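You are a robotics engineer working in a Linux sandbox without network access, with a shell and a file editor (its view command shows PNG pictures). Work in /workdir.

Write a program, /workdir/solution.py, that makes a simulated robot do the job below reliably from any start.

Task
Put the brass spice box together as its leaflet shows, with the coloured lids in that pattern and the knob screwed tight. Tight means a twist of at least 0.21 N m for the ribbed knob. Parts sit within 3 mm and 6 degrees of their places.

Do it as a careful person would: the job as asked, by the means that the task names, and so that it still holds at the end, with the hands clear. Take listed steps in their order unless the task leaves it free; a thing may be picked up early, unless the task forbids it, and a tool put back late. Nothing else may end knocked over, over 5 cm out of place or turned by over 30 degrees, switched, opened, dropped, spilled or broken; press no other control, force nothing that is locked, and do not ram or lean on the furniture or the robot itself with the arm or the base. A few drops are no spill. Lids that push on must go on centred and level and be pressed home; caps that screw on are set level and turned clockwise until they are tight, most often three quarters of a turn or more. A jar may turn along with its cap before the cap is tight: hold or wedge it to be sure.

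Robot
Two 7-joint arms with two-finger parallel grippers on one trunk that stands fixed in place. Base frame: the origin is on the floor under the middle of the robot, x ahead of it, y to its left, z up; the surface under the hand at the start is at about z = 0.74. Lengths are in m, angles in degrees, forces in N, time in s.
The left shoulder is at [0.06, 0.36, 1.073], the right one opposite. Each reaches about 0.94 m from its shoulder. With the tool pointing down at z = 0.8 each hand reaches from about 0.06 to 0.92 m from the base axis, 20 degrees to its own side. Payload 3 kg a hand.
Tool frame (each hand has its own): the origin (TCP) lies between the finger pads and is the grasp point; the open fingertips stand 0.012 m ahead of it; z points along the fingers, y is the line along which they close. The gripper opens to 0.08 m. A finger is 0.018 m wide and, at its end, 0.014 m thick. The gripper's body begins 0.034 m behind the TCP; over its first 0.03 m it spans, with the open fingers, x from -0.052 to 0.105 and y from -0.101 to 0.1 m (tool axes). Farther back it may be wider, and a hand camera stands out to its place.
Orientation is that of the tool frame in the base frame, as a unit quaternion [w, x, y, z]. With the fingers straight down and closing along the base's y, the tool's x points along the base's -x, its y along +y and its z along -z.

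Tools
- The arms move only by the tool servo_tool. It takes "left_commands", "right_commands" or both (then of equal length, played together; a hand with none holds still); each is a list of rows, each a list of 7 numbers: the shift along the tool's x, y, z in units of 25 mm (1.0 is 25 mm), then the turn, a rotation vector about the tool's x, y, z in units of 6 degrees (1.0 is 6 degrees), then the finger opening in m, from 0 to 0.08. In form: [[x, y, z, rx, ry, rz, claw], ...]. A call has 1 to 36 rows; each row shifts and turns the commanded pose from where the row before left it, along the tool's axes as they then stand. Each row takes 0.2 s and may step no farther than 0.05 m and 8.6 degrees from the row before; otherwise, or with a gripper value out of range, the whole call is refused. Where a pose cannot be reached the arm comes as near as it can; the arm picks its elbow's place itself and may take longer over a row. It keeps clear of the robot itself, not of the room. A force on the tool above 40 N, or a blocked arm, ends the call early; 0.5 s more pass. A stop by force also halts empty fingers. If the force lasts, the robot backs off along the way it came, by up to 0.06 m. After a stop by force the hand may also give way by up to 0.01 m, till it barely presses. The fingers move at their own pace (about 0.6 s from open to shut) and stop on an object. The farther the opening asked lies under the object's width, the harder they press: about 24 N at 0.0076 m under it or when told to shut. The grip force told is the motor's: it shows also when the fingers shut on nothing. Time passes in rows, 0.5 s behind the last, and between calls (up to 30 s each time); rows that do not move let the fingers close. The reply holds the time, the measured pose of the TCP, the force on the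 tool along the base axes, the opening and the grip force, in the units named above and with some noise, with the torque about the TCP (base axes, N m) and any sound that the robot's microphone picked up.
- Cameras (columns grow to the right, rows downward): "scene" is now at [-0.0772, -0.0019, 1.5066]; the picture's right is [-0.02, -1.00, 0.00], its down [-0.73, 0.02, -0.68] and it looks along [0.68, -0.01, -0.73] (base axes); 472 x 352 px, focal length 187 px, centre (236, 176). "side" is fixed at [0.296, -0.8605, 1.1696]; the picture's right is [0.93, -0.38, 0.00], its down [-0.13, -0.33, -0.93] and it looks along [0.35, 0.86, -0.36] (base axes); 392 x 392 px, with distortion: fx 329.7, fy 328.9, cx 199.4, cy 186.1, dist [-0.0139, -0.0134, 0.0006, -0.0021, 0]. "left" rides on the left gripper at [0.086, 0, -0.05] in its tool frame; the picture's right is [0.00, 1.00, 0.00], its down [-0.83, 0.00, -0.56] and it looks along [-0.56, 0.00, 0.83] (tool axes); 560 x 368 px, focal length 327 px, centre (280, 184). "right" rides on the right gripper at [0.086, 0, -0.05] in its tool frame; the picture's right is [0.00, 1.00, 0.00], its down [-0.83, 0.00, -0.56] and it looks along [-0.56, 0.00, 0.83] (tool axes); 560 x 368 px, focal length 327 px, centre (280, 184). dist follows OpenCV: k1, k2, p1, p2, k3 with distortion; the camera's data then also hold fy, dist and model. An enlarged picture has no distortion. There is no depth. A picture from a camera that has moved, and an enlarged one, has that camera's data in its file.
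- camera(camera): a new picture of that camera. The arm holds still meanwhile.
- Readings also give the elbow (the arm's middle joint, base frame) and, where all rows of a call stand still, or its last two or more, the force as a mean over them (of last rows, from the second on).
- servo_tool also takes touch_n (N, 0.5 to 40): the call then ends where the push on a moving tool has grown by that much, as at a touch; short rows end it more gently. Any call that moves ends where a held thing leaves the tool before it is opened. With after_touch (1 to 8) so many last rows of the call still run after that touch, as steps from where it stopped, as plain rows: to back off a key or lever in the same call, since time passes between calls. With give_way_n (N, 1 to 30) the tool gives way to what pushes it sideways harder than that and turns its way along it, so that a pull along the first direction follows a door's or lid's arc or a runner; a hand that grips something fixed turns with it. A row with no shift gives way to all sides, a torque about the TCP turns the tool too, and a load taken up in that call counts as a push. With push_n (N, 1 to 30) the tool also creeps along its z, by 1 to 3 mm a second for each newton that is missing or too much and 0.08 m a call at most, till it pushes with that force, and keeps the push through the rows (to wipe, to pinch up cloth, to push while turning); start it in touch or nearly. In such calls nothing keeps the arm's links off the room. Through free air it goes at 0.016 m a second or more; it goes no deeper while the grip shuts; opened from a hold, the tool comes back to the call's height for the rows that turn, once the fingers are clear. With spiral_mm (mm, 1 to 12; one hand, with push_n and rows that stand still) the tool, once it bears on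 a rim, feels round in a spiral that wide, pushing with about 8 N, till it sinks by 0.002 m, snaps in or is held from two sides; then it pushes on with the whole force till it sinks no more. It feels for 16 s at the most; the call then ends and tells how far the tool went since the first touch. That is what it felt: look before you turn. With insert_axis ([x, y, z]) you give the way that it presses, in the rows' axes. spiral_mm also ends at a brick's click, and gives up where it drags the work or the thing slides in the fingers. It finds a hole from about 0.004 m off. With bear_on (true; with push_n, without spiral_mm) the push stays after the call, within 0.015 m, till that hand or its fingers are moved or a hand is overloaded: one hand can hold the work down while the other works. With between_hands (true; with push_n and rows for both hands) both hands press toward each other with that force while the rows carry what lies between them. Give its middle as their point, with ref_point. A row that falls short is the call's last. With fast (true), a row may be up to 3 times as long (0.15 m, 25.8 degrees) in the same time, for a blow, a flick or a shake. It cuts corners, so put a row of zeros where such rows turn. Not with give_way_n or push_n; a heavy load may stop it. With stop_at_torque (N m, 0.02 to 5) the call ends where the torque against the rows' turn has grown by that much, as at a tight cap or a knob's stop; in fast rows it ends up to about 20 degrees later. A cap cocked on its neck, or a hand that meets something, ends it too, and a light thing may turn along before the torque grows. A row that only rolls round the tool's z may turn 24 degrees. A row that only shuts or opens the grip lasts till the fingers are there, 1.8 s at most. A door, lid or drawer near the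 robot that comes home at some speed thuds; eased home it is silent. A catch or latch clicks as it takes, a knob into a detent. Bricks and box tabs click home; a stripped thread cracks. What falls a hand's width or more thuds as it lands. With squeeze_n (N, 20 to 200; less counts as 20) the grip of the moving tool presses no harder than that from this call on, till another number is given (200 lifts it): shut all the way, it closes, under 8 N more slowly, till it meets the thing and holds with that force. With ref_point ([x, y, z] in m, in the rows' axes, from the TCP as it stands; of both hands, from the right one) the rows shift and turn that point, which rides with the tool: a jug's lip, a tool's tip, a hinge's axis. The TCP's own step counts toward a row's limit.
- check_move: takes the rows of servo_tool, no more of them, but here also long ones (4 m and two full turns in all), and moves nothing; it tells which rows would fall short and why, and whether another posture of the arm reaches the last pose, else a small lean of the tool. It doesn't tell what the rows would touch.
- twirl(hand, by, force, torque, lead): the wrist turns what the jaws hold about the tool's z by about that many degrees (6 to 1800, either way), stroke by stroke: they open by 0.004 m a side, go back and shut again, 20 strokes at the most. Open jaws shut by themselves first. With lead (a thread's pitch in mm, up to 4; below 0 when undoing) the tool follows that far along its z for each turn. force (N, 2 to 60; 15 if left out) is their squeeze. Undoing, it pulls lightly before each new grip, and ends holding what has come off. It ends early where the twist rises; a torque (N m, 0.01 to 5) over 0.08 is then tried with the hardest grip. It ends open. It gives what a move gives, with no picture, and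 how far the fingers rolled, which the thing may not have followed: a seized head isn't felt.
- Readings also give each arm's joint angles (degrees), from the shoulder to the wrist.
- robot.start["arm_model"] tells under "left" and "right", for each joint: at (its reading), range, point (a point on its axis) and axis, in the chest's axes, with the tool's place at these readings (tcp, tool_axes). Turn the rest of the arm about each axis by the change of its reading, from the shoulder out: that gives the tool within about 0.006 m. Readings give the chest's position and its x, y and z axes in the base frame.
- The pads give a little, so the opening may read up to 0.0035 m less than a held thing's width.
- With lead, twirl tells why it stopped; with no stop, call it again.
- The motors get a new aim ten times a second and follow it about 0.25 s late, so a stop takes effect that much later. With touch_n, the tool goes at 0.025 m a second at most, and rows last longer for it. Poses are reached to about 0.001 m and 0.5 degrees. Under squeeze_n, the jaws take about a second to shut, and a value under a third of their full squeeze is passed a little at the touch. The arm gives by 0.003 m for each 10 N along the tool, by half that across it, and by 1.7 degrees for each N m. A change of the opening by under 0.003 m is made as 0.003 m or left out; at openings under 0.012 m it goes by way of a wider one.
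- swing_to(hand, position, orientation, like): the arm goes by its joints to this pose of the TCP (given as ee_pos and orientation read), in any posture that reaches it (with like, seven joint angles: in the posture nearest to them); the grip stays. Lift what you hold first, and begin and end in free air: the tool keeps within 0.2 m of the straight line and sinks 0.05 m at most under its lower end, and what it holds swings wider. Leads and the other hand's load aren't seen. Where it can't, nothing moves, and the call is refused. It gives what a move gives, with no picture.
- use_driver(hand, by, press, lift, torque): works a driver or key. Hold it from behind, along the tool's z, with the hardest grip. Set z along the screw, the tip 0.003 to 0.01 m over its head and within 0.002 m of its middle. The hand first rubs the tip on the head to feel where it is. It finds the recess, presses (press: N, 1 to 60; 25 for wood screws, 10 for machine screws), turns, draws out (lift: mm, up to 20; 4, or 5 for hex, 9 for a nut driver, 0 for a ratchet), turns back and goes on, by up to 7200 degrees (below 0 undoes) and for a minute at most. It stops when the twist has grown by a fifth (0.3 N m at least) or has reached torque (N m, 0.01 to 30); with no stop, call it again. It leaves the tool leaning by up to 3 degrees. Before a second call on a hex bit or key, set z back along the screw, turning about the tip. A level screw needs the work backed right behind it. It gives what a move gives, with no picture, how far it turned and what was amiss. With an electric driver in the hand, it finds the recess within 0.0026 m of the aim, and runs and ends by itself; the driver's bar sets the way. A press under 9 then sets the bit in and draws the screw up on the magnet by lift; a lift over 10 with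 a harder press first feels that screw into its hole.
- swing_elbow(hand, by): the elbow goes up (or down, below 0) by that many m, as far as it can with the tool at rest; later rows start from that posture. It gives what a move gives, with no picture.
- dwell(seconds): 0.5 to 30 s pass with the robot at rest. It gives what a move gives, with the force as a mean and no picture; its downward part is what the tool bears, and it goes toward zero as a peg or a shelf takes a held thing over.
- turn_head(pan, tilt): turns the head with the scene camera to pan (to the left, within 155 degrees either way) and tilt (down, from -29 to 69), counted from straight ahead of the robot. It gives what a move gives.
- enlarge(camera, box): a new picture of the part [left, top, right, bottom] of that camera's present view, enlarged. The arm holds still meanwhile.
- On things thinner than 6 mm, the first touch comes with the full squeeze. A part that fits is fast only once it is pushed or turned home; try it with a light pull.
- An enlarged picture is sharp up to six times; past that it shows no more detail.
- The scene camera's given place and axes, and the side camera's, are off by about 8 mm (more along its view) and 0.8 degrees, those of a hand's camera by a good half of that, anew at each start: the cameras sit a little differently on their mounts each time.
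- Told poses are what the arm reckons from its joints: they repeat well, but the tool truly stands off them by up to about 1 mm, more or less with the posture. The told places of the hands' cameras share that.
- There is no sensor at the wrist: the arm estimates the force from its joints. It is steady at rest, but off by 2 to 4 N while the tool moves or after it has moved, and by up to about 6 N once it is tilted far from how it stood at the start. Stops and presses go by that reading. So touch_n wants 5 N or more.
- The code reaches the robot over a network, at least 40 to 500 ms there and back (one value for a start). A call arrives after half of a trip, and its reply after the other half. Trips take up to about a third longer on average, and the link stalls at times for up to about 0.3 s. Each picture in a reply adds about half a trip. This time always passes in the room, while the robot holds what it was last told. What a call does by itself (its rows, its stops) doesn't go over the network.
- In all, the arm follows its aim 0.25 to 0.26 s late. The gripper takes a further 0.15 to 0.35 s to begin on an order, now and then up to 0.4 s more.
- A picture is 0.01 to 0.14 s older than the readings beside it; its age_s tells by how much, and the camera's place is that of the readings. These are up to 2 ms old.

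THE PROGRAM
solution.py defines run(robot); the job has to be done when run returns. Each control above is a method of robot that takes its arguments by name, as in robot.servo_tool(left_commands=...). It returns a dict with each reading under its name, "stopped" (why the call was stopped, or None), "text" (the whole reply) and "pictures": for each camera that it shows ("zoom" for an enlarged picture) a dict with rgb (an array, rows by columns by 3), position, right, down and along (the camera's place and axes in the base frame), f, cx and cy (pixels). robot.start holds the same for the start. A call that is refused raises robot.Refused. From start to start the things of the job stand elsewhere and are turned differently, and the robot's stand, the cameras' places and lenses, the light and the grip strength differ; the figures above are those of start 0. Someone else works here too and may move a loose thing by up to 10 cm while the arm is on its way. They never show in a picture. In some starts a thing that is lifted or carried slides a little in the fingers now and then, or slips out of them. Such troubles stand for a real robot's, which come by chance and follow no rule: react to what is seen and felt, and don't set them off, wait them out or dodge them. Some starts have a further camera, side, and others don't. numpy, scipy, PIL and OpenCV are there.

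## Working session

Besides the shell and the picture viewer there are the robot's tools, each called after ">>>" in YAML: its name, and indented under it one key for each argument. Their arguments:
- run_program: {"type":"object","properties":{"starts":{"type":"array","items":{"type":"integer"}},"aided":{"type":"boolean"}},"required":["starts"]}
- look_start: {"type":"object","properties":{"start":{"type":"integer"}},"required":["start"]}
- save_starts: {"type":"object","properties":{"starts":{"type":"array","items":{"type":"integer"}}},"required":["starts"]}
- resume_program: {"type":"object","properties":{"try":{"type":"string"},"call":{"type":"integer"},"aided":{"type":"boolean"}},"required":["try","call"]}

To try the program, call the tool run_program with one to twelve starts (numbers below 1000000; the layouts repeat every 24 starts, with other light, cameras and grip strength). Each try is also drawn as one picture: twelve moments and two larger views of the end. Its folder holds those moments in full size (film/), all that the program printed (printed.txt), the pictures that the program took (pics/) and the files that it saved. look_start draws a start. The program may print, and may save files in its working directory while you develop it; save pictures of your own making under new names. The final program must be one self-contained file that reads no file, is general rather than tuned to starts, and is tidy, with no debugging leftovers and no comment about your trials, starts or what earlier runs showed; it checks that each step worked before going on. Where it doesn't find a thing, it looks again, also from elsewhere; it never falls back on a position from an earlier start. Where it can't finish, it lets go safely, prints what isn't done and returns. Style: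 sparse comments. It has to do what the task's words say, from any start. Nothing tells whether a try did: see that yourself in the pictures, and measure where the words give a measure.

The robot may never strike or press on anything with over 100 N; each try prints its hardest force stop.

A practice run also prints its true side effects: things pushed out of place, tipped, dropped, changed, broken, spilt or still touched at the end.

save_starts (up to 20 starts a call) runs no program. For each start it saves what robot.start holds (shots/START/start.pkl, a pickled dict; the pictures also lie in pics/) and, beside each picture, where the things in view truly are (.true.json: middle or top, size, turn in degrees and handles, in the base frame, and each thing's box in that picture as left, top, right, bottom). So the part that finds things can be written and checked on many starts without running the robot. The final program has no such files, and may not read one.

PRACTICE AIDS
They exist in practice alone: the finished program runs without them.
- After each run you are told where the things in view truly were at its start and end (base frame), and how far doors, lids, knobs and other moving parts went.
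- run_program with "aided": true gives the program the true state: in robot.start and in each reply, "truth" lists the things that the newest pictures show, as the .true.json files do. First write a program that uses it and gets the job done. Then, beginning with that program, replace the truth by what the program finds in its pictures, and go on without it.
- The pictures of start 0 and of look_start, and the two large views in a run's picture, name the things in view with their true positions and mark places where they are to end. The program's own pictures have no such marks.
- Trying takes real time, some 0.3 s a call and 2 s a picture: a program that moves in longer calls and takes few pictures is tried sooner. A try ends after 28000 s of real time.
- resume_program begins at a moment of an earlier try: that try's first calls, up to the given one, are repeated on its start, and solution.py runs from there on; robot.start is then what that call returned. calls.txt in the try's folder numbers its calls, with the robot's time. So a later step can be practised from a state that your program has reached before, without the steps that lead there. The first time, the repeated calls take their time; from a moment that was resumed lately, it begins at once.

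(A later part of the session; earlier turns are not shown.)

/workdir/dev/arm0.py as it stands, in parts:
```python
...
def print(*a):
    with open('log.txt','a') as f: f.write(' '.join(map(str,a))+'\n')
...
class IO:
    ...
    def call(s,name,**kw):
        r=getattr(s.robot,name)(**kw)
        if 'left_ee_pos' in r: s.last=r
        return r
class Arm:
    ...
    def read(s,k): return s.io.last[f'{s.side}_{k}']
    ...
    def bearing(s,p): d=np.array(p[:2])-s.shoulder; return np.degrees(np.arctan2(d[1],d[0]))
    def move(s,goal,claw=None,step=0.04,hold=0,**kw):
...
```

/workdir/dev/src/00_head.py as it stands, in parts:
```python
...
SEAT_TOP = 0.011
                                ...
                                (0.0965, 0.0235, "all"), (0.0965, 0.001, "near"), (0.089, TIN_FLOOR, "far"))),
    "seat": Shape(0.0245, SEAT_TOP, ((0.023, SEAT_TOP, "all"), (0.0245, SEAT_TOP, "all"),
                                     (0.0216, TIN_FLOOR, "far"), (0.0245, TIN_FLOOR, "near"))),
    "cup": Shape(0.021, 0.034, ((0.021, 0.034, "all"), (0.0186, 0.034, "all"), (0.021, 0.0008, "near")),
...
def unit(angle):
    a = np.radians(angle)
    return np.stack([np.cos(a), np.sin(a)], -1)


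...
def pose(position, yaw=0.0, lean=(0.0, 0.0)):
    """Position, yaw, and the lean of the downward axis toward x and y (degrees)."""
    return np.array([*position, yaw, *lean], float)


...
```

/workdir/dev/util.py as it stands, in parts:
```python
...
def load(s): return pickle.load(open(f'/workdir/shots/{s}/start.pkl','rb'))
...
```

View /workdir/view/a.png

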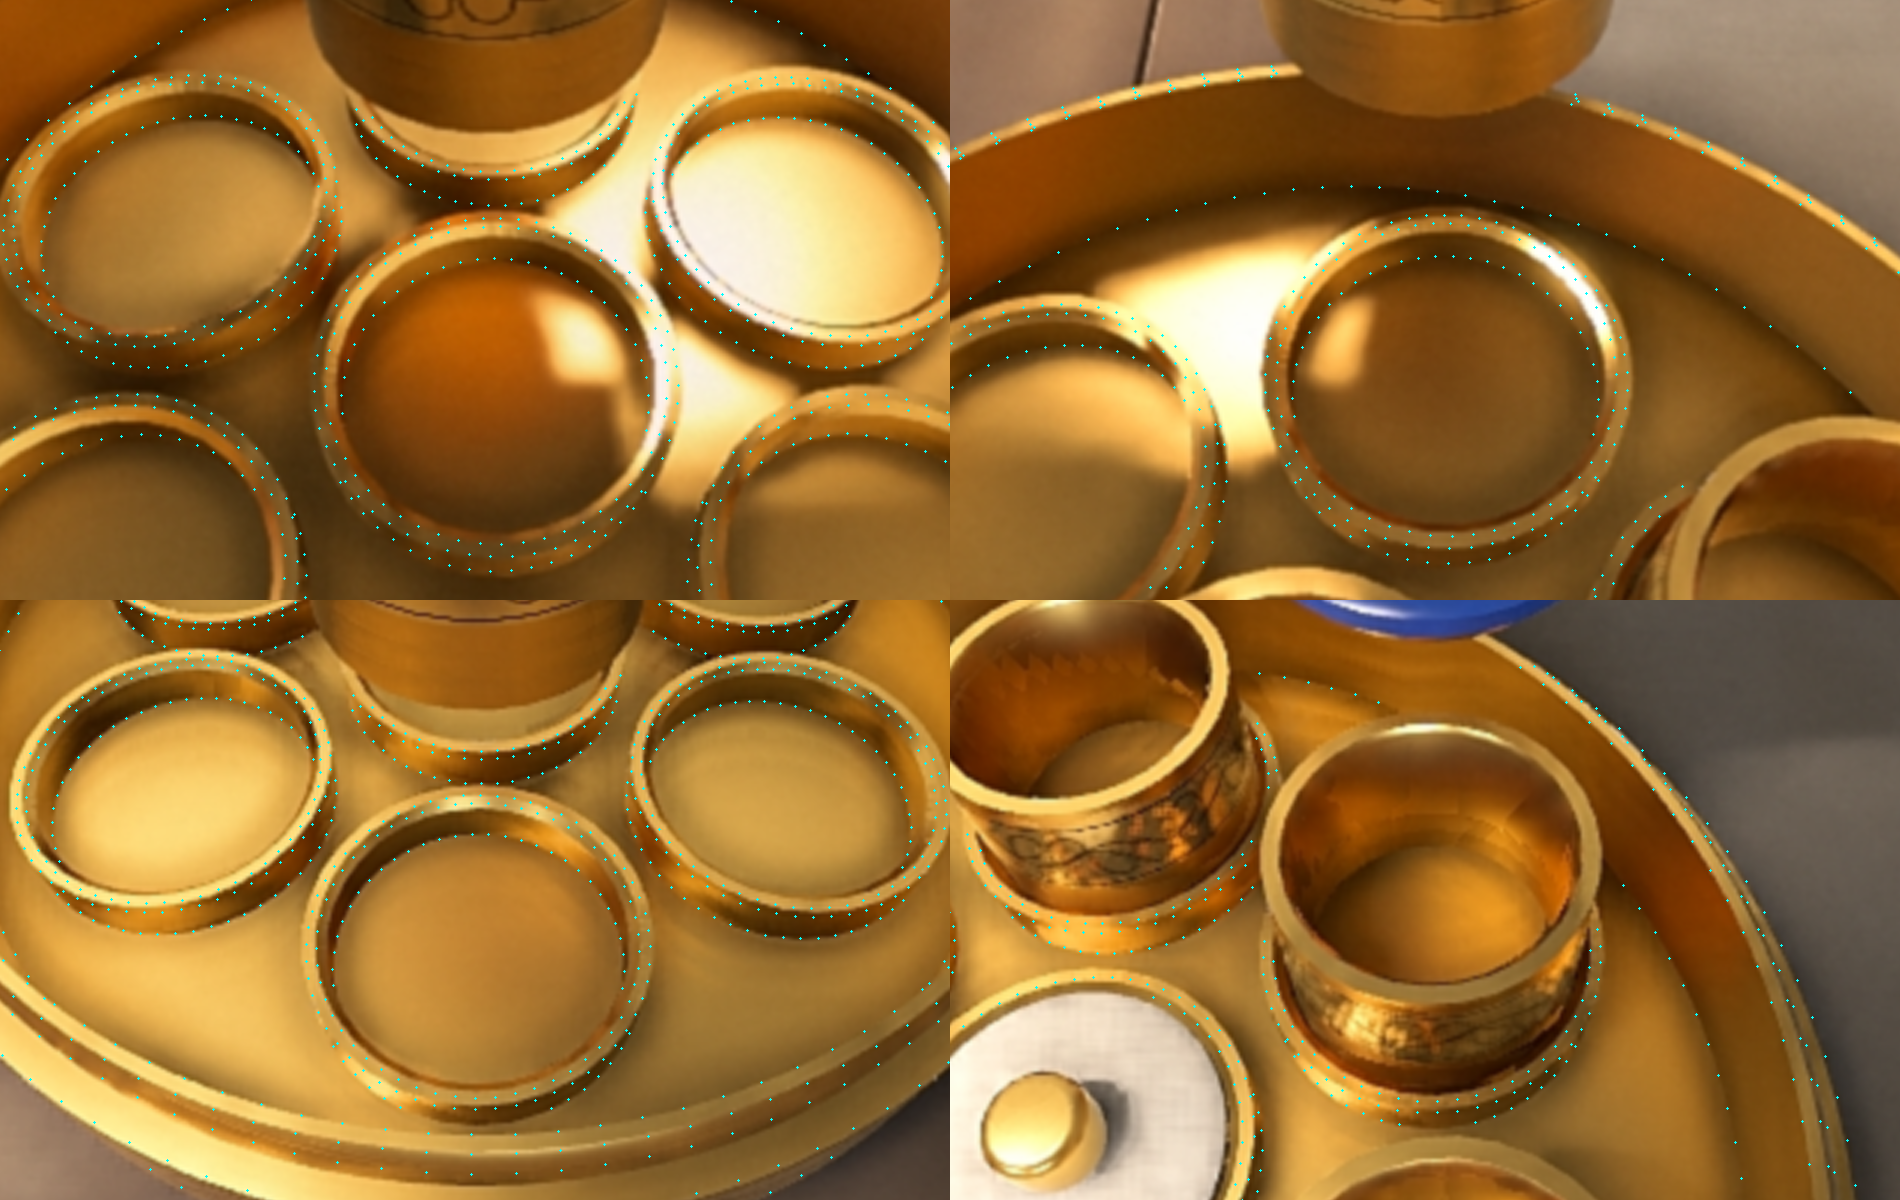

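```bash
cd /workdir/dev && python - <<'E'
s=open('src/00_head.py').read()
s=s.replace('''((0.023, SEAT_TOP, "all"), (0.0245, SEAT_TOP, "all"),
''','''((0.023, SEAT_TOP, "near"), (0.0216, 0.0096, "far"), (0.0245, SEAT_TOP, "all"),
''')
open('src/00_head.py','w').write(s)
E
cat > v.py <<'E'
from util import *
A=np.array([[*load(s)['left_ee_pos'],*load(s)['right_ee_pos']] for s in range(24)]); print(A.min(0),A.max(0))
print(np.array([[*load(s)['left_orientation'],load(s)['left_joint angles'][-1],load(s)['right_joint angles'][-1]] for s in range(0,24,5)]))
E
python v.py; cat > e8.py <<'E'
def run(robot):
    io=IO(robot); L,R=Arm(io,'left'),Arm(io,'right')
    T=robot.start['truth']; pickle.dump(T,open('truth.pkl','wb'))
    def shot(a,name):
        r=io.call('camera',camera=a.side); p=r['pictures'][a.side]; p['side']=a.side; p['tool']=a.pose(); p['opening']=a.read('opening'); p['truth']=r.get('truth')
        pickle.dump(p,open(f'{a.side}_{name}.pkl','wb')); return p
    tin=np.array([t['centre'] for t in T if 'tin' in t['name']][0])
    L.move(pose([0.4,0.45,1.05]))
    for a in (R,L):
        sg=a.sign
        a.move(pose([0.45,0.2*sg,1.08],0,(-25,0)),claw=0,hold=1); shot(a,'s0')
        a.move(pose([0.64,0.2*sg,1.1],0,(-5,0)),hold=1); shot(a,'s1')
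        az=a.bearing(tin)
        for k,(dy,z,back,side) in enumerate([(90,0.92,0.04,0.07),(0,0.86,0.0,0),(-90,0.92,0.04,-0.07),(-180,0.86,0.0,0)]):
            yaw=az+sg*dy
            P=tin[:2]-back*unit(yaw)+side*sg*unit(yaw+90)*-1
            d=P-a.shoulder; P=a.shoulder+d*min(1,0.68/np.linalg.norm(d)); P[0]=min(P[0],0.64)
            a.move(pose([*P,z],yaw),hold=1); shot(a,f'c{k}')
        a.move(pose([0.4,0.45*sg,1.05]))
E
cat arm0.py e8.py > ../solution.py
```

```text
[ 0.4061  0.0604  0.9791  0.3375 -0.6749  0.9839] [ 0.6837  0.3587  1.0856  0.6731 -0.1222  1.0831]
[[ 0.00e+00  0.00e+00  1.00e+00  0.00e+00  2.22e+01  9.80e+00]
 [ 0.00e+00  0.00e+00  1.00e+00  0.00e+00  1.54e+01  7.10e+00]
 [-1.00e-03  2.00e-03  1.00e+00  1.00e-03  7.30e+00  1.56e+01]
 [ 0.00e+00  1.00e-03  1.00e+00  0.00e+00  2.07e+01  9.20e+00]
 [ 0.00e+00  0.00e+00  1.00e+00  0.00e+00  1.62e+01  5.30e+00]]
```

>>> run_program:
  starts: [0,2,4,5,6,8,9,10,15,16,17,22]
  aided: true

```text
start 0: the program ran to its end; ended at 51 s after 27 calls; force stops 0; side effects: none; picture: runs/016_start0/film.png
truly, at the start (base frame, m): round spice tin middle [0.485, -0.001, 0.755], turned 14.0 degrees; spice cup middle [0.741, 0.031, 0.757], turned -170.0 degrees; spice cup middle [0.546, -0.264, 0.757], turned 83.0 degrees; spice cup middle [0.611, -0.266, 0.757], turned 71.0 degrees; spice cup middle [0.602, -0.175, 0.757], turned 74.0 degrees; spice cup middle [0.637, -0.343, 0.757], turned 154.0 degrees; spice cup middle [0.376, -0.217, 0.757], turned 130.0 degrees; spice cup middle [0.815, -0.278, 0.757], turned 46.0 degrees; white cup lid middle [0.653, 0.027, 0.75], turned 79.0 degrees; red cup lid middle [0.396, -0.301, 0.75], turned -120.0 degrees; green cup lid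 middle [0.759, -0.072, 0.75], turned 61.0 degrees; blue cup lid middle [0.717, -0.259, 0.75], turned 178.0 degrees; red cup lid middle [0.942, -0.275, 0.75], turned -29.0 degrees; green cup lid middle [0.765, -0.349, 0.75], turned -14.0 degrees; blue cup lid middle [0.676, -0.058, 0.75], turned -164.0 degrees; glazed cover middle [0.598, 0.251, 0.773], turned -89.0 degrees
truly, at the end (base frame, m): round spice tin middle [0.485, -0.001, 0.755], turned 14.0 degrees; spice cup middle [0.741, 0.031, 0.757], turned -170.0 degrees; spice cup middle [0.546, -0.264, 0.757], turned 83.0 degrees; spice cup middle [0.611, -0.266, 0.757], turned 71.0 degrees; spice cup middle [0.602, -0.175, 0.757], turned 74.0 degrees; spice cup middle [0.637, -0.343, 0.757], turned 154.0 degrees; spice cup middle [0.376, -0.217, 0.757], turned 130.0 degrees; spice cup middle [0.815, -0.278, 0.757], turned 46.0 degrees; white cup lid middle [0.653, 0.027, 0.75], turned 79.0 degrees; red cup lid middle [0.396, -0.301, 0.75], turned -120.0 degrees; green cup lid middle [0.759, -0.072, 0.75], turned 61.0 degrees; blue cup lid middle [0.717, -0.259, 0.75], turned 178.0 degrees; red cup lid middle [0.942, -0.275, 0.75], turned -29.0 degrees; green cup lid middle [0.765, -0.349, 0.75], turned -14.0 degrees; blue cup lid middle [0.676, -0.058, 0.75], turned -164.0 degrees; glazed cover middle [0.598, 0.251, 0.773], turned -89.0 degrees

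start 2: the program ran to its end; ended at 49 s after 27 calls; force stops 0; side effects: none; picture: runs/016_start2/film.png
truly, at the start (base frame, m): round spice tin middle [0.607, 0.1, 0.755], turned -90.0 degrees; spice cup middle [0.465, -0.032, 0.757], turned 80.0 degrees; spice cup middle [0.642, -0.077, 0.757], turned -115.0 degrees; spice cup middle [0.578, -0.23, 0.757], turned 91.0 degrees; spice cup middle [0.67, -0.25, 0.757], turned -140.0 degrees; spice cup middle [0.44, -0.2, 0.757], turned 147.0 degrees; spice cup middle [0.463, -0.277, 0.757], turned 53.0 degrees; spice cup middle [0.335, 0.002, 0.757], turned 99.0 degrees; white cup lid middle [0.751, 0.204, 0.75], turned -22.0 degrees; red cup lid middle [0.638, -0.165, 0.75], turned -117.0 degrees; green cup lid middle [0.772, 0.015, 0.75], turned 8.0 degrees; blue cup lid middle [0.443, 0.063, 0.75], turned 39.0 degrees; red cup lid middle [0.755, -0.122, 0.75], turned -76.0 degrees; green cup lid middle [0.778, -0.224, 0.75], turned -124.0 degrees; blue cup lid middle [0.74, -0.055, 0.75], turned -102.0 degrees; glazed cover middle [0.632, 0.346, 0.773], turned -89.0 degrees
truly, at the end (base frame, m): round spice tin middle [0.607, 0.1, 0.755], turned -90.0 degrees; spice cup middle [0.465, -0.032, 0.757], turned 80.0 degrees; spice cup middle [0.642, -0.077, 0.757], turned -115.0 degrees; spice cup middle [0.578, -0.23, 0.757], turned 91.0 degrees; spice cup middle [0.67, -0.25, 0.757], turned -140.0 degrees; spice cup middle [0.44, -0.2, 0.757], turned 147.0 degrees; spice cup middle [0.463, -0.277, 0.757], turned 53.0 degrees; spice cup middle [0.335, 0.002, 0.757], turned 99.0 degrees; white cup lid middle [0.751, 0.204, 0.75], turned -22.0 degrees; red cup lid middle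 [0.638, -0.165, 0.75], turned -117.0 degrees; green cup lid middle [0.772, 0.015, 0.75], turned 8.0 degrees; blue cup lid middle [0.443, 0.063, 0.75], turned 39.0 degrees; red cup lid middle [0.755, -0.122, 0.75], turned -76.0 degrees; green cup lid middle [0.778, -0.224, 0.75], turned -124.0 degrees; blue cup lid middle [0.74, -0.055, 0.75], turned -102.0 degrees; glazed cover middle [0.632, 0.346, 0.773], turned -89.0 degrees

start 4: the program ran to its end; ended at 52 s after 27 calls; force stops 0; side effects: none; picture: runs/016_start4/film.png
truly, at the start (base frame, m): round spice tin middle [0.657, 0.05, 0.755], turned -90.0 degrees; spice cup middle [0.661, -0.136, 0.757], turned -4.0 degrees; spice cup middle [0.591, -0.228, 0.757], turned -59.0 degrees; spice cup middle [0.587, -0.307, 0.757], turned 38.0 degrees; spice cup middle [0.454, -0.203, 0.757], turned -120.0 degrees; spice cup middle [0.591, -0.131, 0.757], turned 113.0 degrees; spice cup middle [0.518, -0.304, 0.757], turned 5.0 degrees; spice cup middle [0.733, -0.137, 0.757], turned -21.0 degrees; white cup lid middle [0.799, -0.046, 0.75], turned 114.0 degrees; red cup lid middle [0.476, -0.05, 0.75], turned -163.0 degrees; green cup lid middle [0.662, -0.288, 0.75], turned 9.0 degrees; blue cup lid middle [0.801, 0.07, 0.75], turned -62.0 degrees; red cup lid middle [0.878, -0.24, 0.75], turned 53.0 degrees; green cup lid middle [0.734, -0.31, 0.75], turned 20.0 degrees; blue cup lid middle [0.751, -0.237, 0.75], turned 32.0 degrees; glazed cover middle [0.622, 0.28, 0.773], turned -79.0 degrees
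truly, at the end (base frame, m): round spice tin middle [0.657, 0.05, 0.755], turned -90.0 degrees; spice cup middle [0.661, -0.136, 0.757], turned -4.0 degrees; spice cup middle [0.591, -0.228, 0.757], turned -59.0 degrees; spice cup middle [0.587, -0.307, 0.757], turned 38.0 degrees; spice cup middle [0.454, -0.203, 0.757], turned -120.0 degrees; spice cup middle [0.591, -0.131, 0.757], turned 113.0 degrees; spice cup middle [0.518, -0.304, 0.757], turned 5.0 degrees; spice cup middle [0.733, -0.137, 0.757], turned -21.0 degrees; white cup lid middle [0.799, -0.046, 0.75], turned 114.0 degrees; red cup lid middle [0.476, -0.05, 0.75], turned -163.0 degrees; green cup lid middle [0.662, -0.288, 0.75], turned 9.0 degrees; blue cup lid middle [0.801, 0.07, 0.75], turned -62.0 degrees; red cup lid middle [0.878, -0.24, 0.75], turned 53.0 degrees; green cup lid middle [0.734, -0.31, 0.75], turned 20.0 degrees; blue cup lid middle [0.751, -0.237, 0.75], turned 32.0 degrees; glazed cover middle [0.622, 0.28, 0.773], turned -79.0 degrees

start 5: the program ran to its end; ended at 50 s after 27 calls; force stops 0; side effects: none; picture: runs/016_start5/film.png
truly, at the start (base frame, m): round spice tin middle [0.58, 0.008, 0.755], turned -83.0 degrees; spice cup middle [0.417, -0.062, 0.757], turned 146.0 degrees; spice cup middle [0.693, -0.145, 0.757], turned -171.0 degrees; spice cup middle [0.53, -0.265, 0.757], turned -19.0 degrees; spice cup middle [0.741, -0.053, 0.757], turned -73.0 degrees; spice cup middle [0.722, -0.262, 0.757], turned 126.0 degrees; spice cup middle [0.554, -0.351, 0.757], turned 85.0 degrees; spice cup middle [0.645, -0.276, 0.757], turned 102.0 degrees; white cup lid middle [0.909, -0.257, 0.75], turned -85.0 degrees; red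 cup lid middle [0.375, -0.24, 0.75], turned 159.0 degrees; green cup lid middle [0.552, -0.184, 0.75], turned -15.0 degrees; blue cup lid middle [0.76, 0.069, 0.75], turned 51.0 degrees; red cup lid middle [0.83, -0.277, 0.75], turned 24.0 degrees; green cup lid middle [0.667, -0.349, 0.75], turned -34.0 degrees; blue cup lid middle [0.761, -0.171, 0.75], turned 105.0 degrees; glazed cover middle [0.607, 0.245, 0.773], turned -90.0 degrees
truly, at the end (base frame, m): round spice tin middle [0.58, 0.008, 0.755], turned -83.0 degrees; spice cup middle [0.417, -0.062, 0.757], turned 146.0 degrees; spice cup middle [0.693, -0.145, 0.757], turned -171.0 degrees; spice cup middle [0.53, -0.265, 0.757], turned -19.0 degrees; spice cup middle [0.741, -0.053, 0.757], turned -73.0 degrees; spice cup middle [0.722, -0.262, 0.757], turned 126.0 degrees; spice cup middle [0.554, -0.351, 0.757], turned 85.0 degrees; spice cup middle [0.645, -0.276, 0.757], turned 102.0 degrees; white cup lid middle [0.909, -0.257, 0.75], turned -85.0 degrees; red cup lid middle [0.375, -0.24, 0.75], turned 159.0 degrees; green cup lid middle [0.552, -0.184, 0.75], turned -15.0 degrees; blue cup lid middle [0.76, 0.069, 0.75], turned 51.0 degrees; red cup lid middle [0.83, -0.277, 0.75], turned 24.0 degrees; green cup lid middle [0.667, -0.349, 0.75], turned -34.0 degrees; blue cup lid middle [0.761, -0.171, 0.75], turned 105.0 degrees; glazed cover middle [0.607, 0.245, 0.773], turned -90.0 degrees

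start 6: the program ran to its end; ended at 49 s after 27 calls; force stops 0; side effects: none; picture: runs/016_start6/film.png
truly, at the start (base frame, m): round spice tin middle [0.448, 0.015, 0.755], turned -85.0 degrees; spice cup middle [0.563, -0.149, 0.757], turned -11.0 degrees; spice cup middle [0.6, -0.069, 0.757], turned 101.0 degrees; spice cup middle [0.924, -0.261, 0.757], turned 53.0 degrees; spice cup middle [0.417, -0.297, 0.757], turned -141.0 degrees; spice cup middle [0.603, -0.253, 0.757], turned 95.0 degrees; spice cup middle [0.524, -0.328, 0.757], turned 118.0 degrees; spice cup middle [0.693, -0.051, 0.757], turned 78.0 degrees; white cup lid middle [0.646, 0.037, 0.75], turned 173.0 degrees; red cup lid middle [0.729, -0.146, 0.75], turned 79.0 degrees; green cup lid middle [0.668, -0.336, 0.75], turned -103.0 degrees; blue cup lid middle [0.764, 0.113, 0.75], turned 24.0 degrees; red cup lid middle [0.843, -0.356, 0.75], turned 172.0 degrees; green cup lid middle [0.496, -0.136, 0.75], turned 70.0 degrees; blue cup lid middle [0.506, -0.242, 0.75], turned 39.0 degrees; glazed cover middle [0.616, 0.242, 0.773], turned -89.0 degrees
truly, at the end (base frame, m): round spice tin middle [0.448, 0.015, 0.755], turned -85.0 degrees; spice cup middle [0.563, -0.149, 0.757], turned -11.0 degrees; spice cup middle [0.6, -0.069, 0.757], turned 101.0 degrees; spice cup middle [0.924, -0.261, 0.757], turned 53.0 degrees; spice cup middle [0.417, -0.297, 0.757], turned -141.0 degrees; spice cup middle [0.603, -0.253, 0.757], turned 95.0 degrees; spice cup middle [0.524, -0.328, 0.757], turned 118.0 degrees; spice cup middle [0.693, -0.051, 0.757], turned 78.0 degrees; white cup lid middle [0.646, 0.037, 0.75], turned 173.0 degrees; red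 cup lid middle [0.729, -0.146, 0.75], turned 79.0 degrees; green cup lid middle [0.668, -0.336, 0.75], turned -103.0 degrees; blue cup lid middle [0.764, 0.113, 0.75], turned 24.0 degrees; red cup lid middle [0.843, -0.356, 0.75], turned 172.0 degrees; green cup lid middle [0.496, -0.136, 0.75], turned 70.0 degrees; blue cup lid middle [0.506, -0.242, 0.75], turned 39.0 degrees; glazed cover middle [0.616, 0.242, 0.773], turned -89.0 degrees

start 8: the program ran to its end; ended at 47 s after 27 calls; force stops 0; side effects: none; picture: runs/016_start8/film.png
truly, at the start (base frame, m): round spice tin middle [0.647, 0.1, 0.755], turned -92.0 degrees; spice cup middle [0.582, -0.049, 0.757], turned 26.0 degrees; spice cup middle [0.583, -0.169, 0.757], turned 86.0 degrees; spice cup middle [0.432, -0.133, 0.757], turned -133.0 degrees; spice cup middle [0.649, -0.079, 0.757], turned 85.0 degrees; spice cup middle [0.727, -0.145, 0.757], turned 76.0 degrees; spice cup middle [0.662, -0.234, 0.757], turned 86.0 degrees; spice cup middle [0.873, -0.205, 0.757], turned 5.0 degrees; white cup lid middle [0.429, 0.016, 0.75], turned 6.0 degrees; red cup lid middle [0.732, -0.045, 0.75], turned -130.0 degrees; green cup lid middle [0.79, -0.149, 0.75], turned 88.0 degrees; blue cup lid middle [0.821, 0.201, 0.75], turned -75.0 degrees; red cup lid middle [0.771, -0.263, 0.75], turned -54.0 degrees; green cup lid middle [0.509, -0.161, 0.75], turned 50.0 degrees; blue cup lid middle [0.805, 0.054, 0.75], turned 67.0 degrees; glazed cover middle [0.561, 0.339, 0.773], turned -86.0 degrees
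truly, at the end (base frame, m): round spice tin middle [0.647, 0.1, 0.755], turned -92.0 degrees; spice cup middle [0.582, -0.049, 0.757], turned 26.0 degrees; spice cup middle [0.583, -0.169, 0.757], turned 86.0 degrees; spice cup middle [0.432, -0.133, 0.757], turned -133.0 degrees; spice cup middle [0.649, -0.079, 0.757], turned 85.0 degrees; spice cup middle [0.727, -0.145, 0.757], turned 76.0 degrees; spice cup middle [0.662, -0.234, 0.757], turned 86.0 degrees; spice cup middle [0.873, -0.205, 0.757], turned 5.0 degrees; white cup lid middle [0.429, 0.016, 0.75], turned 6.0 degrees; red cup lid middle [0.732, -0.045, 0.75], turned -130.0 degrees; green cup lid middle [0.79, -0.149, 0.75], turned 88.0 degrees; blue cup lid middle [0.821, 0.201, 0.75], turned -75.0 degrees; red cup lid middle [0.771, -0.263, 0.75], turned -54.0 degrees; green cup lid middle [0.509, -0.161, 0.75], turned 50.0 degrees; blue cup lid middle [0.805, 0.054, 0.75], turned 67.0 degrees; glazed cover middle [0.561, 0.339, 0.773], turned -86.0 degrees

start 9: the program ran to its end; ended at 52 s after 27 calls; force stops 0; side effects: none; picture: runs/016_start9/film.png
truly, at the start (base frame, m): round spice tin middle [0.615, 0.17, 0.755], turned -88.0 degrees; spice cup middle [0.542, -0.056, 0.757], turned -74.0 degrees; spice cup middle [0.396, 0.136, 0.757], turned 0.0 degrees; spice cup middle [0.68, -0.018, 0.757], turned 103.0 degrees; spice cup middle [0.577, 0.016, 0.757], turned -161.0 degrees; spice cup middle [0.448, -0.146, 0.757], turned -59.0 degrees; spice cup middle [0.613, -0.157, 0.757], turned 169.0 degrees; spice cup middle [0.838, -0.077, 0.757], turned -69.0 degrees; white cup lid middle [0.754, 0.074, 0.75], turned 89.0 degrees; red cup lid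 middle [0.676, -0.086, 0.75], turned 81.0 degrees; green cup lid middle [0.764, -0.081, 0.75], turned 114.0 degrees; blue cup lid middle [0.473, 0.247, 0.75], turned 166.0 degrees; red cup lid middle [0.753, -0.172, 0.75], turned -107.0 degrees; green cup lid middle [0.683, -0.204, 0.75], turned 99.0 degrees; blue cup lid middle [0.473, 0.095, 0.75], turned -11.0 degrees; glazed cover middle [0.568, 0.387, 0.773], turned -89.0 degrees
truly, at the end (base frame, m): round spice tin middle [0.615, 0.17, 0.755], turned -88.0 degrees; spice cup middle [0.542, -0.056, 0.757], turned -74.0 degrees; spice cup middle [0.396, 0.136, 0.757], turned 0.0 degrees; spice cup middle [0.68, -0.018, 0.757], turned 103.0 degrees; spice cup middle [0.577, 0.016, 0.757], turned -161.0 degrees; spice cup middle [0.448, -0.146, 0.757], turned -59.0 degrees; spice cup middle [0.613, -0.157, 0.757], turned 169.0 degrees; spice cup middle [0.838, -0.077, 0.757], turned -69.0 degrees; white cup lid middle [0.754, 0.074, 0.75], turned 89.0 degrees; red cup lid middle [0.676, -0.086, 0.75], turned 81.0 degrees; green cup lid middle [0.764, -0.081, 0.75], turned 114.0 degrees; blue cup lid middle [0.473, 0.247, 0.75], turned 166.0 degrees; red cup lid middle [0.753, -0.172, 0.75], turned -107.0 degrees; green cup lid middle [0.683, -0.204, 0.75], turned 99.0 degrees; blue cup lid middle [0.473, 0.095, 0.75], turned -11.0 degrees; glazed cover middle [0.568, 0.387, 0.773], turned -89.0 degrees

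start 10: the program ran to its end; ended at 56 s after 27 calls; force stops 0; side effects: none; picture: runs/016_start10/film.png
truly, at the start (base frame, m): round spice tin middle [0.474, -0.005, 0.755], turned 117.0 degrees; spice cup middle [0.661, 0.037, 0.757], turned 21.0 degrees; spice cup middle [0.505, -0.183, 0.757], turned -13.0 degrees; spice cup middle [0.532, -0.276, 0.757], turned 96.0 degrees; spice cup middle [0.665, -0.118, 0.757], turned -123.0 degrees; spice cup middle [0.427, -0.228, 0.757], turned 111.0 degrees; spice cup middle [0.616, -0.291, 0.757], turned 175.0 degrees; spice cup middle [0.692, -0.036, 0.757], turned 34.0 degrees; white cup lid middle [0.749, -0.311, 0.75], turned 146.0 degrees; red cup lid middle [0.591, -0.196, 0.75], turned 73.0 degrees; green cup lid middle [0.756, -0.194, 0.75], turned 168.0 degrees; blue cup lid middle [0.736, 0.136, 0.75], turned 138.0 degrees; red cup lid middle [0.735, 0.048, 0.75], turned 133.0 degrees; green cup lid middle [0.929, -0.253, 0.75], turned -39.0 degrees; blue cup lid middle [0.845, -0.254, 0.75], turned 164.0 degrees; glazed cover middle [0.501, 0.291, 0.773], turned -88.0 degrees
truly, at the end (base frame, m): round spice tin middle [0.474, -0.005, 0.755], turned 117.0 degrees; spice cup middle [0.661, 0.037, 0.757], turned 21.0 degrees; spice cup middle [0.505, -0.183, 0.757], turned -13.0 degrees; spice cup middle [0.532, -0.276, 0.757], turned 96.0 degrees; spice cup middle [0.665, -0.118, 0.757], turned -123.0 degrees; spice cup middle [0.427, -0.228, 0.757], turned 111.0 degrees; spice cup middle [0.616, -0.291, 0.757], turned 175.0 degrees; spice cup middle [0.692, -0.036, 0.757], turned 34.0 degrees; white cup lid middle [0.749, -0.311, 0.75], turned 146.0 degrees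; red cup lid middle [0.591, -0.196, 0.75], turned 73.0 degrees; green cup lid middle [0.756, -0.194, 0.75], turned 168.0 degrees; blue cup lid middle [0.736, 0.136, 0.75], turned 138.0 degrees; red cup lid middle [0.735, 0.048, 0.75], turned 133.0 degrees; green cup lid middle [0.929, -0.253, 0.75], turned -39.0 degrees; blue cup lid middle [0.845, -0.254, 0.75], turned 164.0 degrees; glazed cover middle [0.501, 0.291, 0.773], turned -88.0 degrees

start 15: the program ran to its end; ended at 47 s after 27 calls; force stops 0; side effects: none; picture: runs/016_start15/film.png
truly, at the start (base frame, m): round spice tin middle [0.651, -0.036, 0.755], turned 97.0 degrees; spice cup middle [0.48, -0.091, 0.757], turned -99.0 degrees; spice cup middle [0.454, -0.337, 0.757], turned -42.0 degrees; spice cup middle [0.484, -0.171, 0.757], turned -8.0 degrees; spice cup middle [0.651, -0.199, 0.757], turned 108.0 degrees; spice cup middle [0.628, -0.296, 0.757], turned 109.0 degrees; spice cup middle [0.637, -0.397, 0.757], turned 91.0 degrees; spice cup middle [0.358, -0.313, 0.757], turned -139.0 degrees; white cup lid middle [0.801, -0.149, 0.75], turned 93.0 degrees; red cup lid middle [0.733, -0.217, 0.75], turned -14.0 degrees; green cup lid middle [0.554, -0.222, 0.75], turned -62.0 degrees; blue cup lid middle [0.812, 0.017, 0.75], turned -118.0 degrees; red cup lid middle [0.79, -0.29, 0.75], turned -55.0 degrees; green cup lid middle [0.731, -0.415, 0.75], turned -78.0 degrees; blue cup lid middle [0.802, -0.081, 0.75], turned -66.0 degrees; glazed cover middle [0.657, 0.195, 0.773], turned -90.0 degrees
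truly, at the end (base frame, m): round spice tin middle [0.651, -0.036, 0.755], turned 97.0 degrees; spice cup middle [0.48, -0.091, 0.757], turned -99.0 degrees; spice cup middle [0.454, -0.337, 0.757], turned -42.0 degrees; spice cup middle [0.484, -0.171, 0.757], turned -8.0 degrees; spice cup middle [0.651, -0.199, 0.757], turned 108.0 degrees; spice cup middle [0.628, -0.296, 0.757], turned 109.0 degrees; spice cup middle [0.637, -0.397, 0.757], turned 91.0 degrees; spice cup middle [0.358, -0.313, 0.757], turned -139.0 degrees; white cup lid middle [0.801, -0.149, 0.75], turned 93.0 degrees; red cup lid middle [0.733, -0.217, 0.75], turned -14.0 degrees; green cup lid middle [0.554, -0.222, 0.75], turned -62.0 degrees; blue cup lid middle [0.812, 0.017, 0.75], turned -118.0 degrees; red cup lid middle [0.79, -0.29, 0.75], turned -55.0 degrees; green cup lid middle [0.731, -0.415, 0.75], turned -78.0 degrees; blue cup lid middle [0.802, -0.081, 0.75], turned -66.0 degrees; glazed cover middle [0.657, 0.195, 0.773], turned -90.0 degrees

start 16: the program ran to its end; ended at 53 s after 27 calls; force stops 0; side effects: none; picture: runs/016_start16/film.png
truly, at the start (base frame, m): round spice tin middle [0.607, 0.1, 0.755], turned -90.0 degrees; spice cup middle [0.564, -0.099, 0.757], turned 92.0 degrees; spice cup middle [0.416, 0.061, 0.757], turned 55.0 degrees; spice cup middle [0.468, -0.042, 0.757], turned -147.0 degrees; spice cup middle [0.551, -0.185, 0.757], turned 24.0 degrees; spice cup middle [0.476, -0.193, 0.757], turned 105.0 degrees; spice cup middle [0.781, -0.232, 0.757], turned -20.0 degrees; spice cup middle [0.643, -0.138, 0.757], turned -148.0 degrees; white cup lid middle [0.761, 0.195, 0.75], turned 66.0 degrees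; red cup lid middle [0.336, -0.044, 0.75], turned -74.0 degrees; green cup lid middle [0.898, -0.172, 0.75], turned -104.0 degrees; blue cup lid middle [0.796, 0.362, 0.75], turned 101.0 degrees; red cup lid middle [0.674, -0.242, 0.75], turned 115.0 degrees; green cup lid middle [0.695, -0.067, 0.75], turned -97.0 degrees; blue cup lid middle [0.547, -0.265, 0.75], turned 45.0 degrees; glazed cover middle [0.585, 0.316, 0.773], turned -86.0 degrees
truly, at the end (base frame, m): round spice tin middle [0.607, 0.1, 0.755], turned -90.0 degrees; spice cup middle [0.564, -0.099, 0.757], turned 92.0 degrees; spice cup middle [0.416, 0.061, 0.757], turned 55.0 degrees; spice cup middle [0.468, -0.042, 0.757], turned -147.0 degrees; spice cup middle [0.551, -0.185, 0.757], turned 24.0 degrees; spice cup middle [0.476, -0.193, 0.757], turned 105.0 degrees; spice cup middle [0.781, -0.232, 0.757], turned -20.0 degrees; spice cup middle [0.643, -0.138, 0.757], turned -148.0 degrees; white cup lid middle [0.761, 0.195, 0.75], turned 66.0 degrees; red cup lid middle [0.336, -0.044, 0.75], turned -74.0 degrees; green cup lid middle [0.898, -0.172, 0.75], turned -104.0 degrees; blue cup lid middle [0.796, 0.362, 0.75], turned 101.0 degrees; red cup lid middle [0.674, -0.242, 0.75], turned 115.0 degrees; green cup lid middle [0.695, -0.067, 0.75], turned -97.0 degrees; blue cup lid middle [0.547, -0.265, 0.75], turned 45.0 degrees; glazed cover middle [0.585, 0.316, 0.773], turned -86.0 degrees

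start 17: the program ran to its end; ended at 51 s after 27 calls; force stops 0; side effects: none; picture: runs/016_start17/film.png
truly, at the start (base frame, m): round spice tin middle [0.614, 0.023, 0.755], turned 175.0 degrees; spice cup middle [0.799, -0.139, 0.757], turned -76.0 degrees; spice cup middle [0.508, -0.377, 0.757], turned -63.0 degrees; spice cup middle [0.557, -0.285, 0.757], turned 34.0 degrees; spice cup middle [0.626, -0.157, 0.757], turned 129.0 degrees; spice cup middle [0.633, -0.248, 0.757], turned 68.0 degrees; spice cup middle [0.598, -0.36, 0.757], turned 81.0 degrees; spice cup middle [0.816, 0.047, 0.757], turned -94.0 degrees; white cup lid middle [0.795, 0.124, 0.75], turned -85.0 degrees; red cup lid middle [0.496, -0.155, 0.75], turned -77.0 degrees; green cup lid middle [0.824, -0.296, 0.75], turned -154.0 degrees; blue cup lid middle [0.825, -0.061, 0.75], turned 47.0 degrees; red cup lid middle [0.804, -0.368, 0.75], turned -97.0 degrees; green cup lid middle [0.903, -0.274, 0.75], turned 37.0 degrees; blue cup lid middle [0.719, -0.239, 0.75], turned -103.0 degrees; glazed cover middle [0.657, 0.245, 0.773], turned -90.0 degrees
truly, at the end (base frame, m): round spice tin middle [0.614, 0.023, 0.755], turned 175.0 degrees; spice cup middle [0.799, -0.139, 0.757], turned -76.0 degrees; spice cup middle [0.508, -0.377, 0.757], turned -63.0 degrees; spice cup middle [0.557, -0.285, 0.757], turned 34.0 degrees; spice cup middle [0.626, -0.157, 0.757], turned 129.0 degrees; spice cup middle [0.633, -0.248, 0.757], turned 68.0 degrees; spice cup middle [0.598, -0.36, 0.757], turned 81.0 degrees; spice cup middle [0.816, 0.047, 0.757], turned -94.0 degrees; white cup lid middle [0.795, 0.124, 0.75], turned -85.0 degrees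; red cup lid middle [0.496, -0.155, 0.75], turned -77.0 degrees; green cup lid middle [0.824, -0.296, 0.75], turned -154.0 degrees; blue cup lid middle [0.825, -0.061, 0.75], turned 47.0 degrees; red cup lid middle [0.804, -0.368, 0.75], turned -97.0 degrees; green cup lid middle [0.903, -0.274, 0.75], turned 37.0 degrees; blue cup lid middle [0.719, -0.239, 0.75], turned -103.0 degrees; glazed cover middle [0.657, 0.245, 0.773], turned -90.0 degrees

start 22: the program ran to its end; ended at 57 s after 27 calls; force stops 0; side effects: none; picture: runs/016_start22/film.png
truly, at the start (base frame, m): round spice tin middle [0.523, 0.091, 0.755], turned 80.0 degrees; spice cup middle [0.363, -0.03, 0.757], turned -113.0 degrees; spice cup middle [0.648, -0.157, 0.757], turned 146.0 degrees; spice cup middle [0.549, -0.251, 0.757], turned 86.0 degrees; spice cup middle [0.629, -0.063, 0.757], turned 95.0 degrees; spice cup middle [0.483, -0.079, 0.757], turned -37.0 degrees; spice cup middle [0.456, -0.24, 0.757], turned -68.0 degrees; spice cup middle [0.765, -0.268, 0.757], turned -176.0 degrees; white cup lid middle [0.757, 0.12, 0.75], turned -110.0 degrees; red cup lid middle [0.854, -0.248, 0.75], turned -25.0 degrees; green cup lid middle [0.784, -0.149, 0.75], turned 97.0 degrees; blue cup lid middle [0.748, 0.191, 0.75], turned -24.0 degrees; red cup lid middle [0.613, -0.268, 0.75], turned 176.0 degrees; green cup lid middle [0.703, -0.25, 0.75], turned 97.0 degrees; blue cup lid middle [0.705, -0.013, 0.75], turned 82.0 degrees; glazed cover middle [0.547, 0.34, 0.773], turned -96.0 degrees
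truly, at the end (base frame, m): round spice tin middle [0.523, 0.091, 0.755], turned 80.0 degrees; spice cup middle [0.363, -0.03, 0.757], turned -113.0 degrees; spice cup middle [0.648, -0.157, 0.757], turned 146.0 degrees; spice cup middle [0.549, -0.251, 0.757], turned 86.0 degrees; spice cup middle [0.629, -0.063, 0.757], turned 95.0 degrees; spice cup middle [0.483, -0.079, 0.757], turned -37.0 degrees; spice cup middle [0.456, -0.24, 0.757], turned -68.0 degrees; spice cup middle [0.765, -0.268, 0.757], turned -176.0 degrees; white cup lid middle [0.757, 0.12, 0.75], turned -110.0 degrees; red cup lid middle [0.854, -0.248, 0.75], turned -25.0 degrees; green cup lid middle [0.784, -0.149, 0.75], turned 97.0 degrees; blue cup lid middle [0.748, 0.191, 0.75], turned -24.0 degrees; red cup lid middle [0.613, -0.268, 0.75], turned 176.0 degrees; green cup lid middle [0.703, -0.25, 0.75], turned 97.0 degrees; blue cup lid middle [0.705, -0.013, 0.75], turned 82.0 degrees; glazed cover middle [0.547, 0.34, 0.773], turned -96.0 degrees
```

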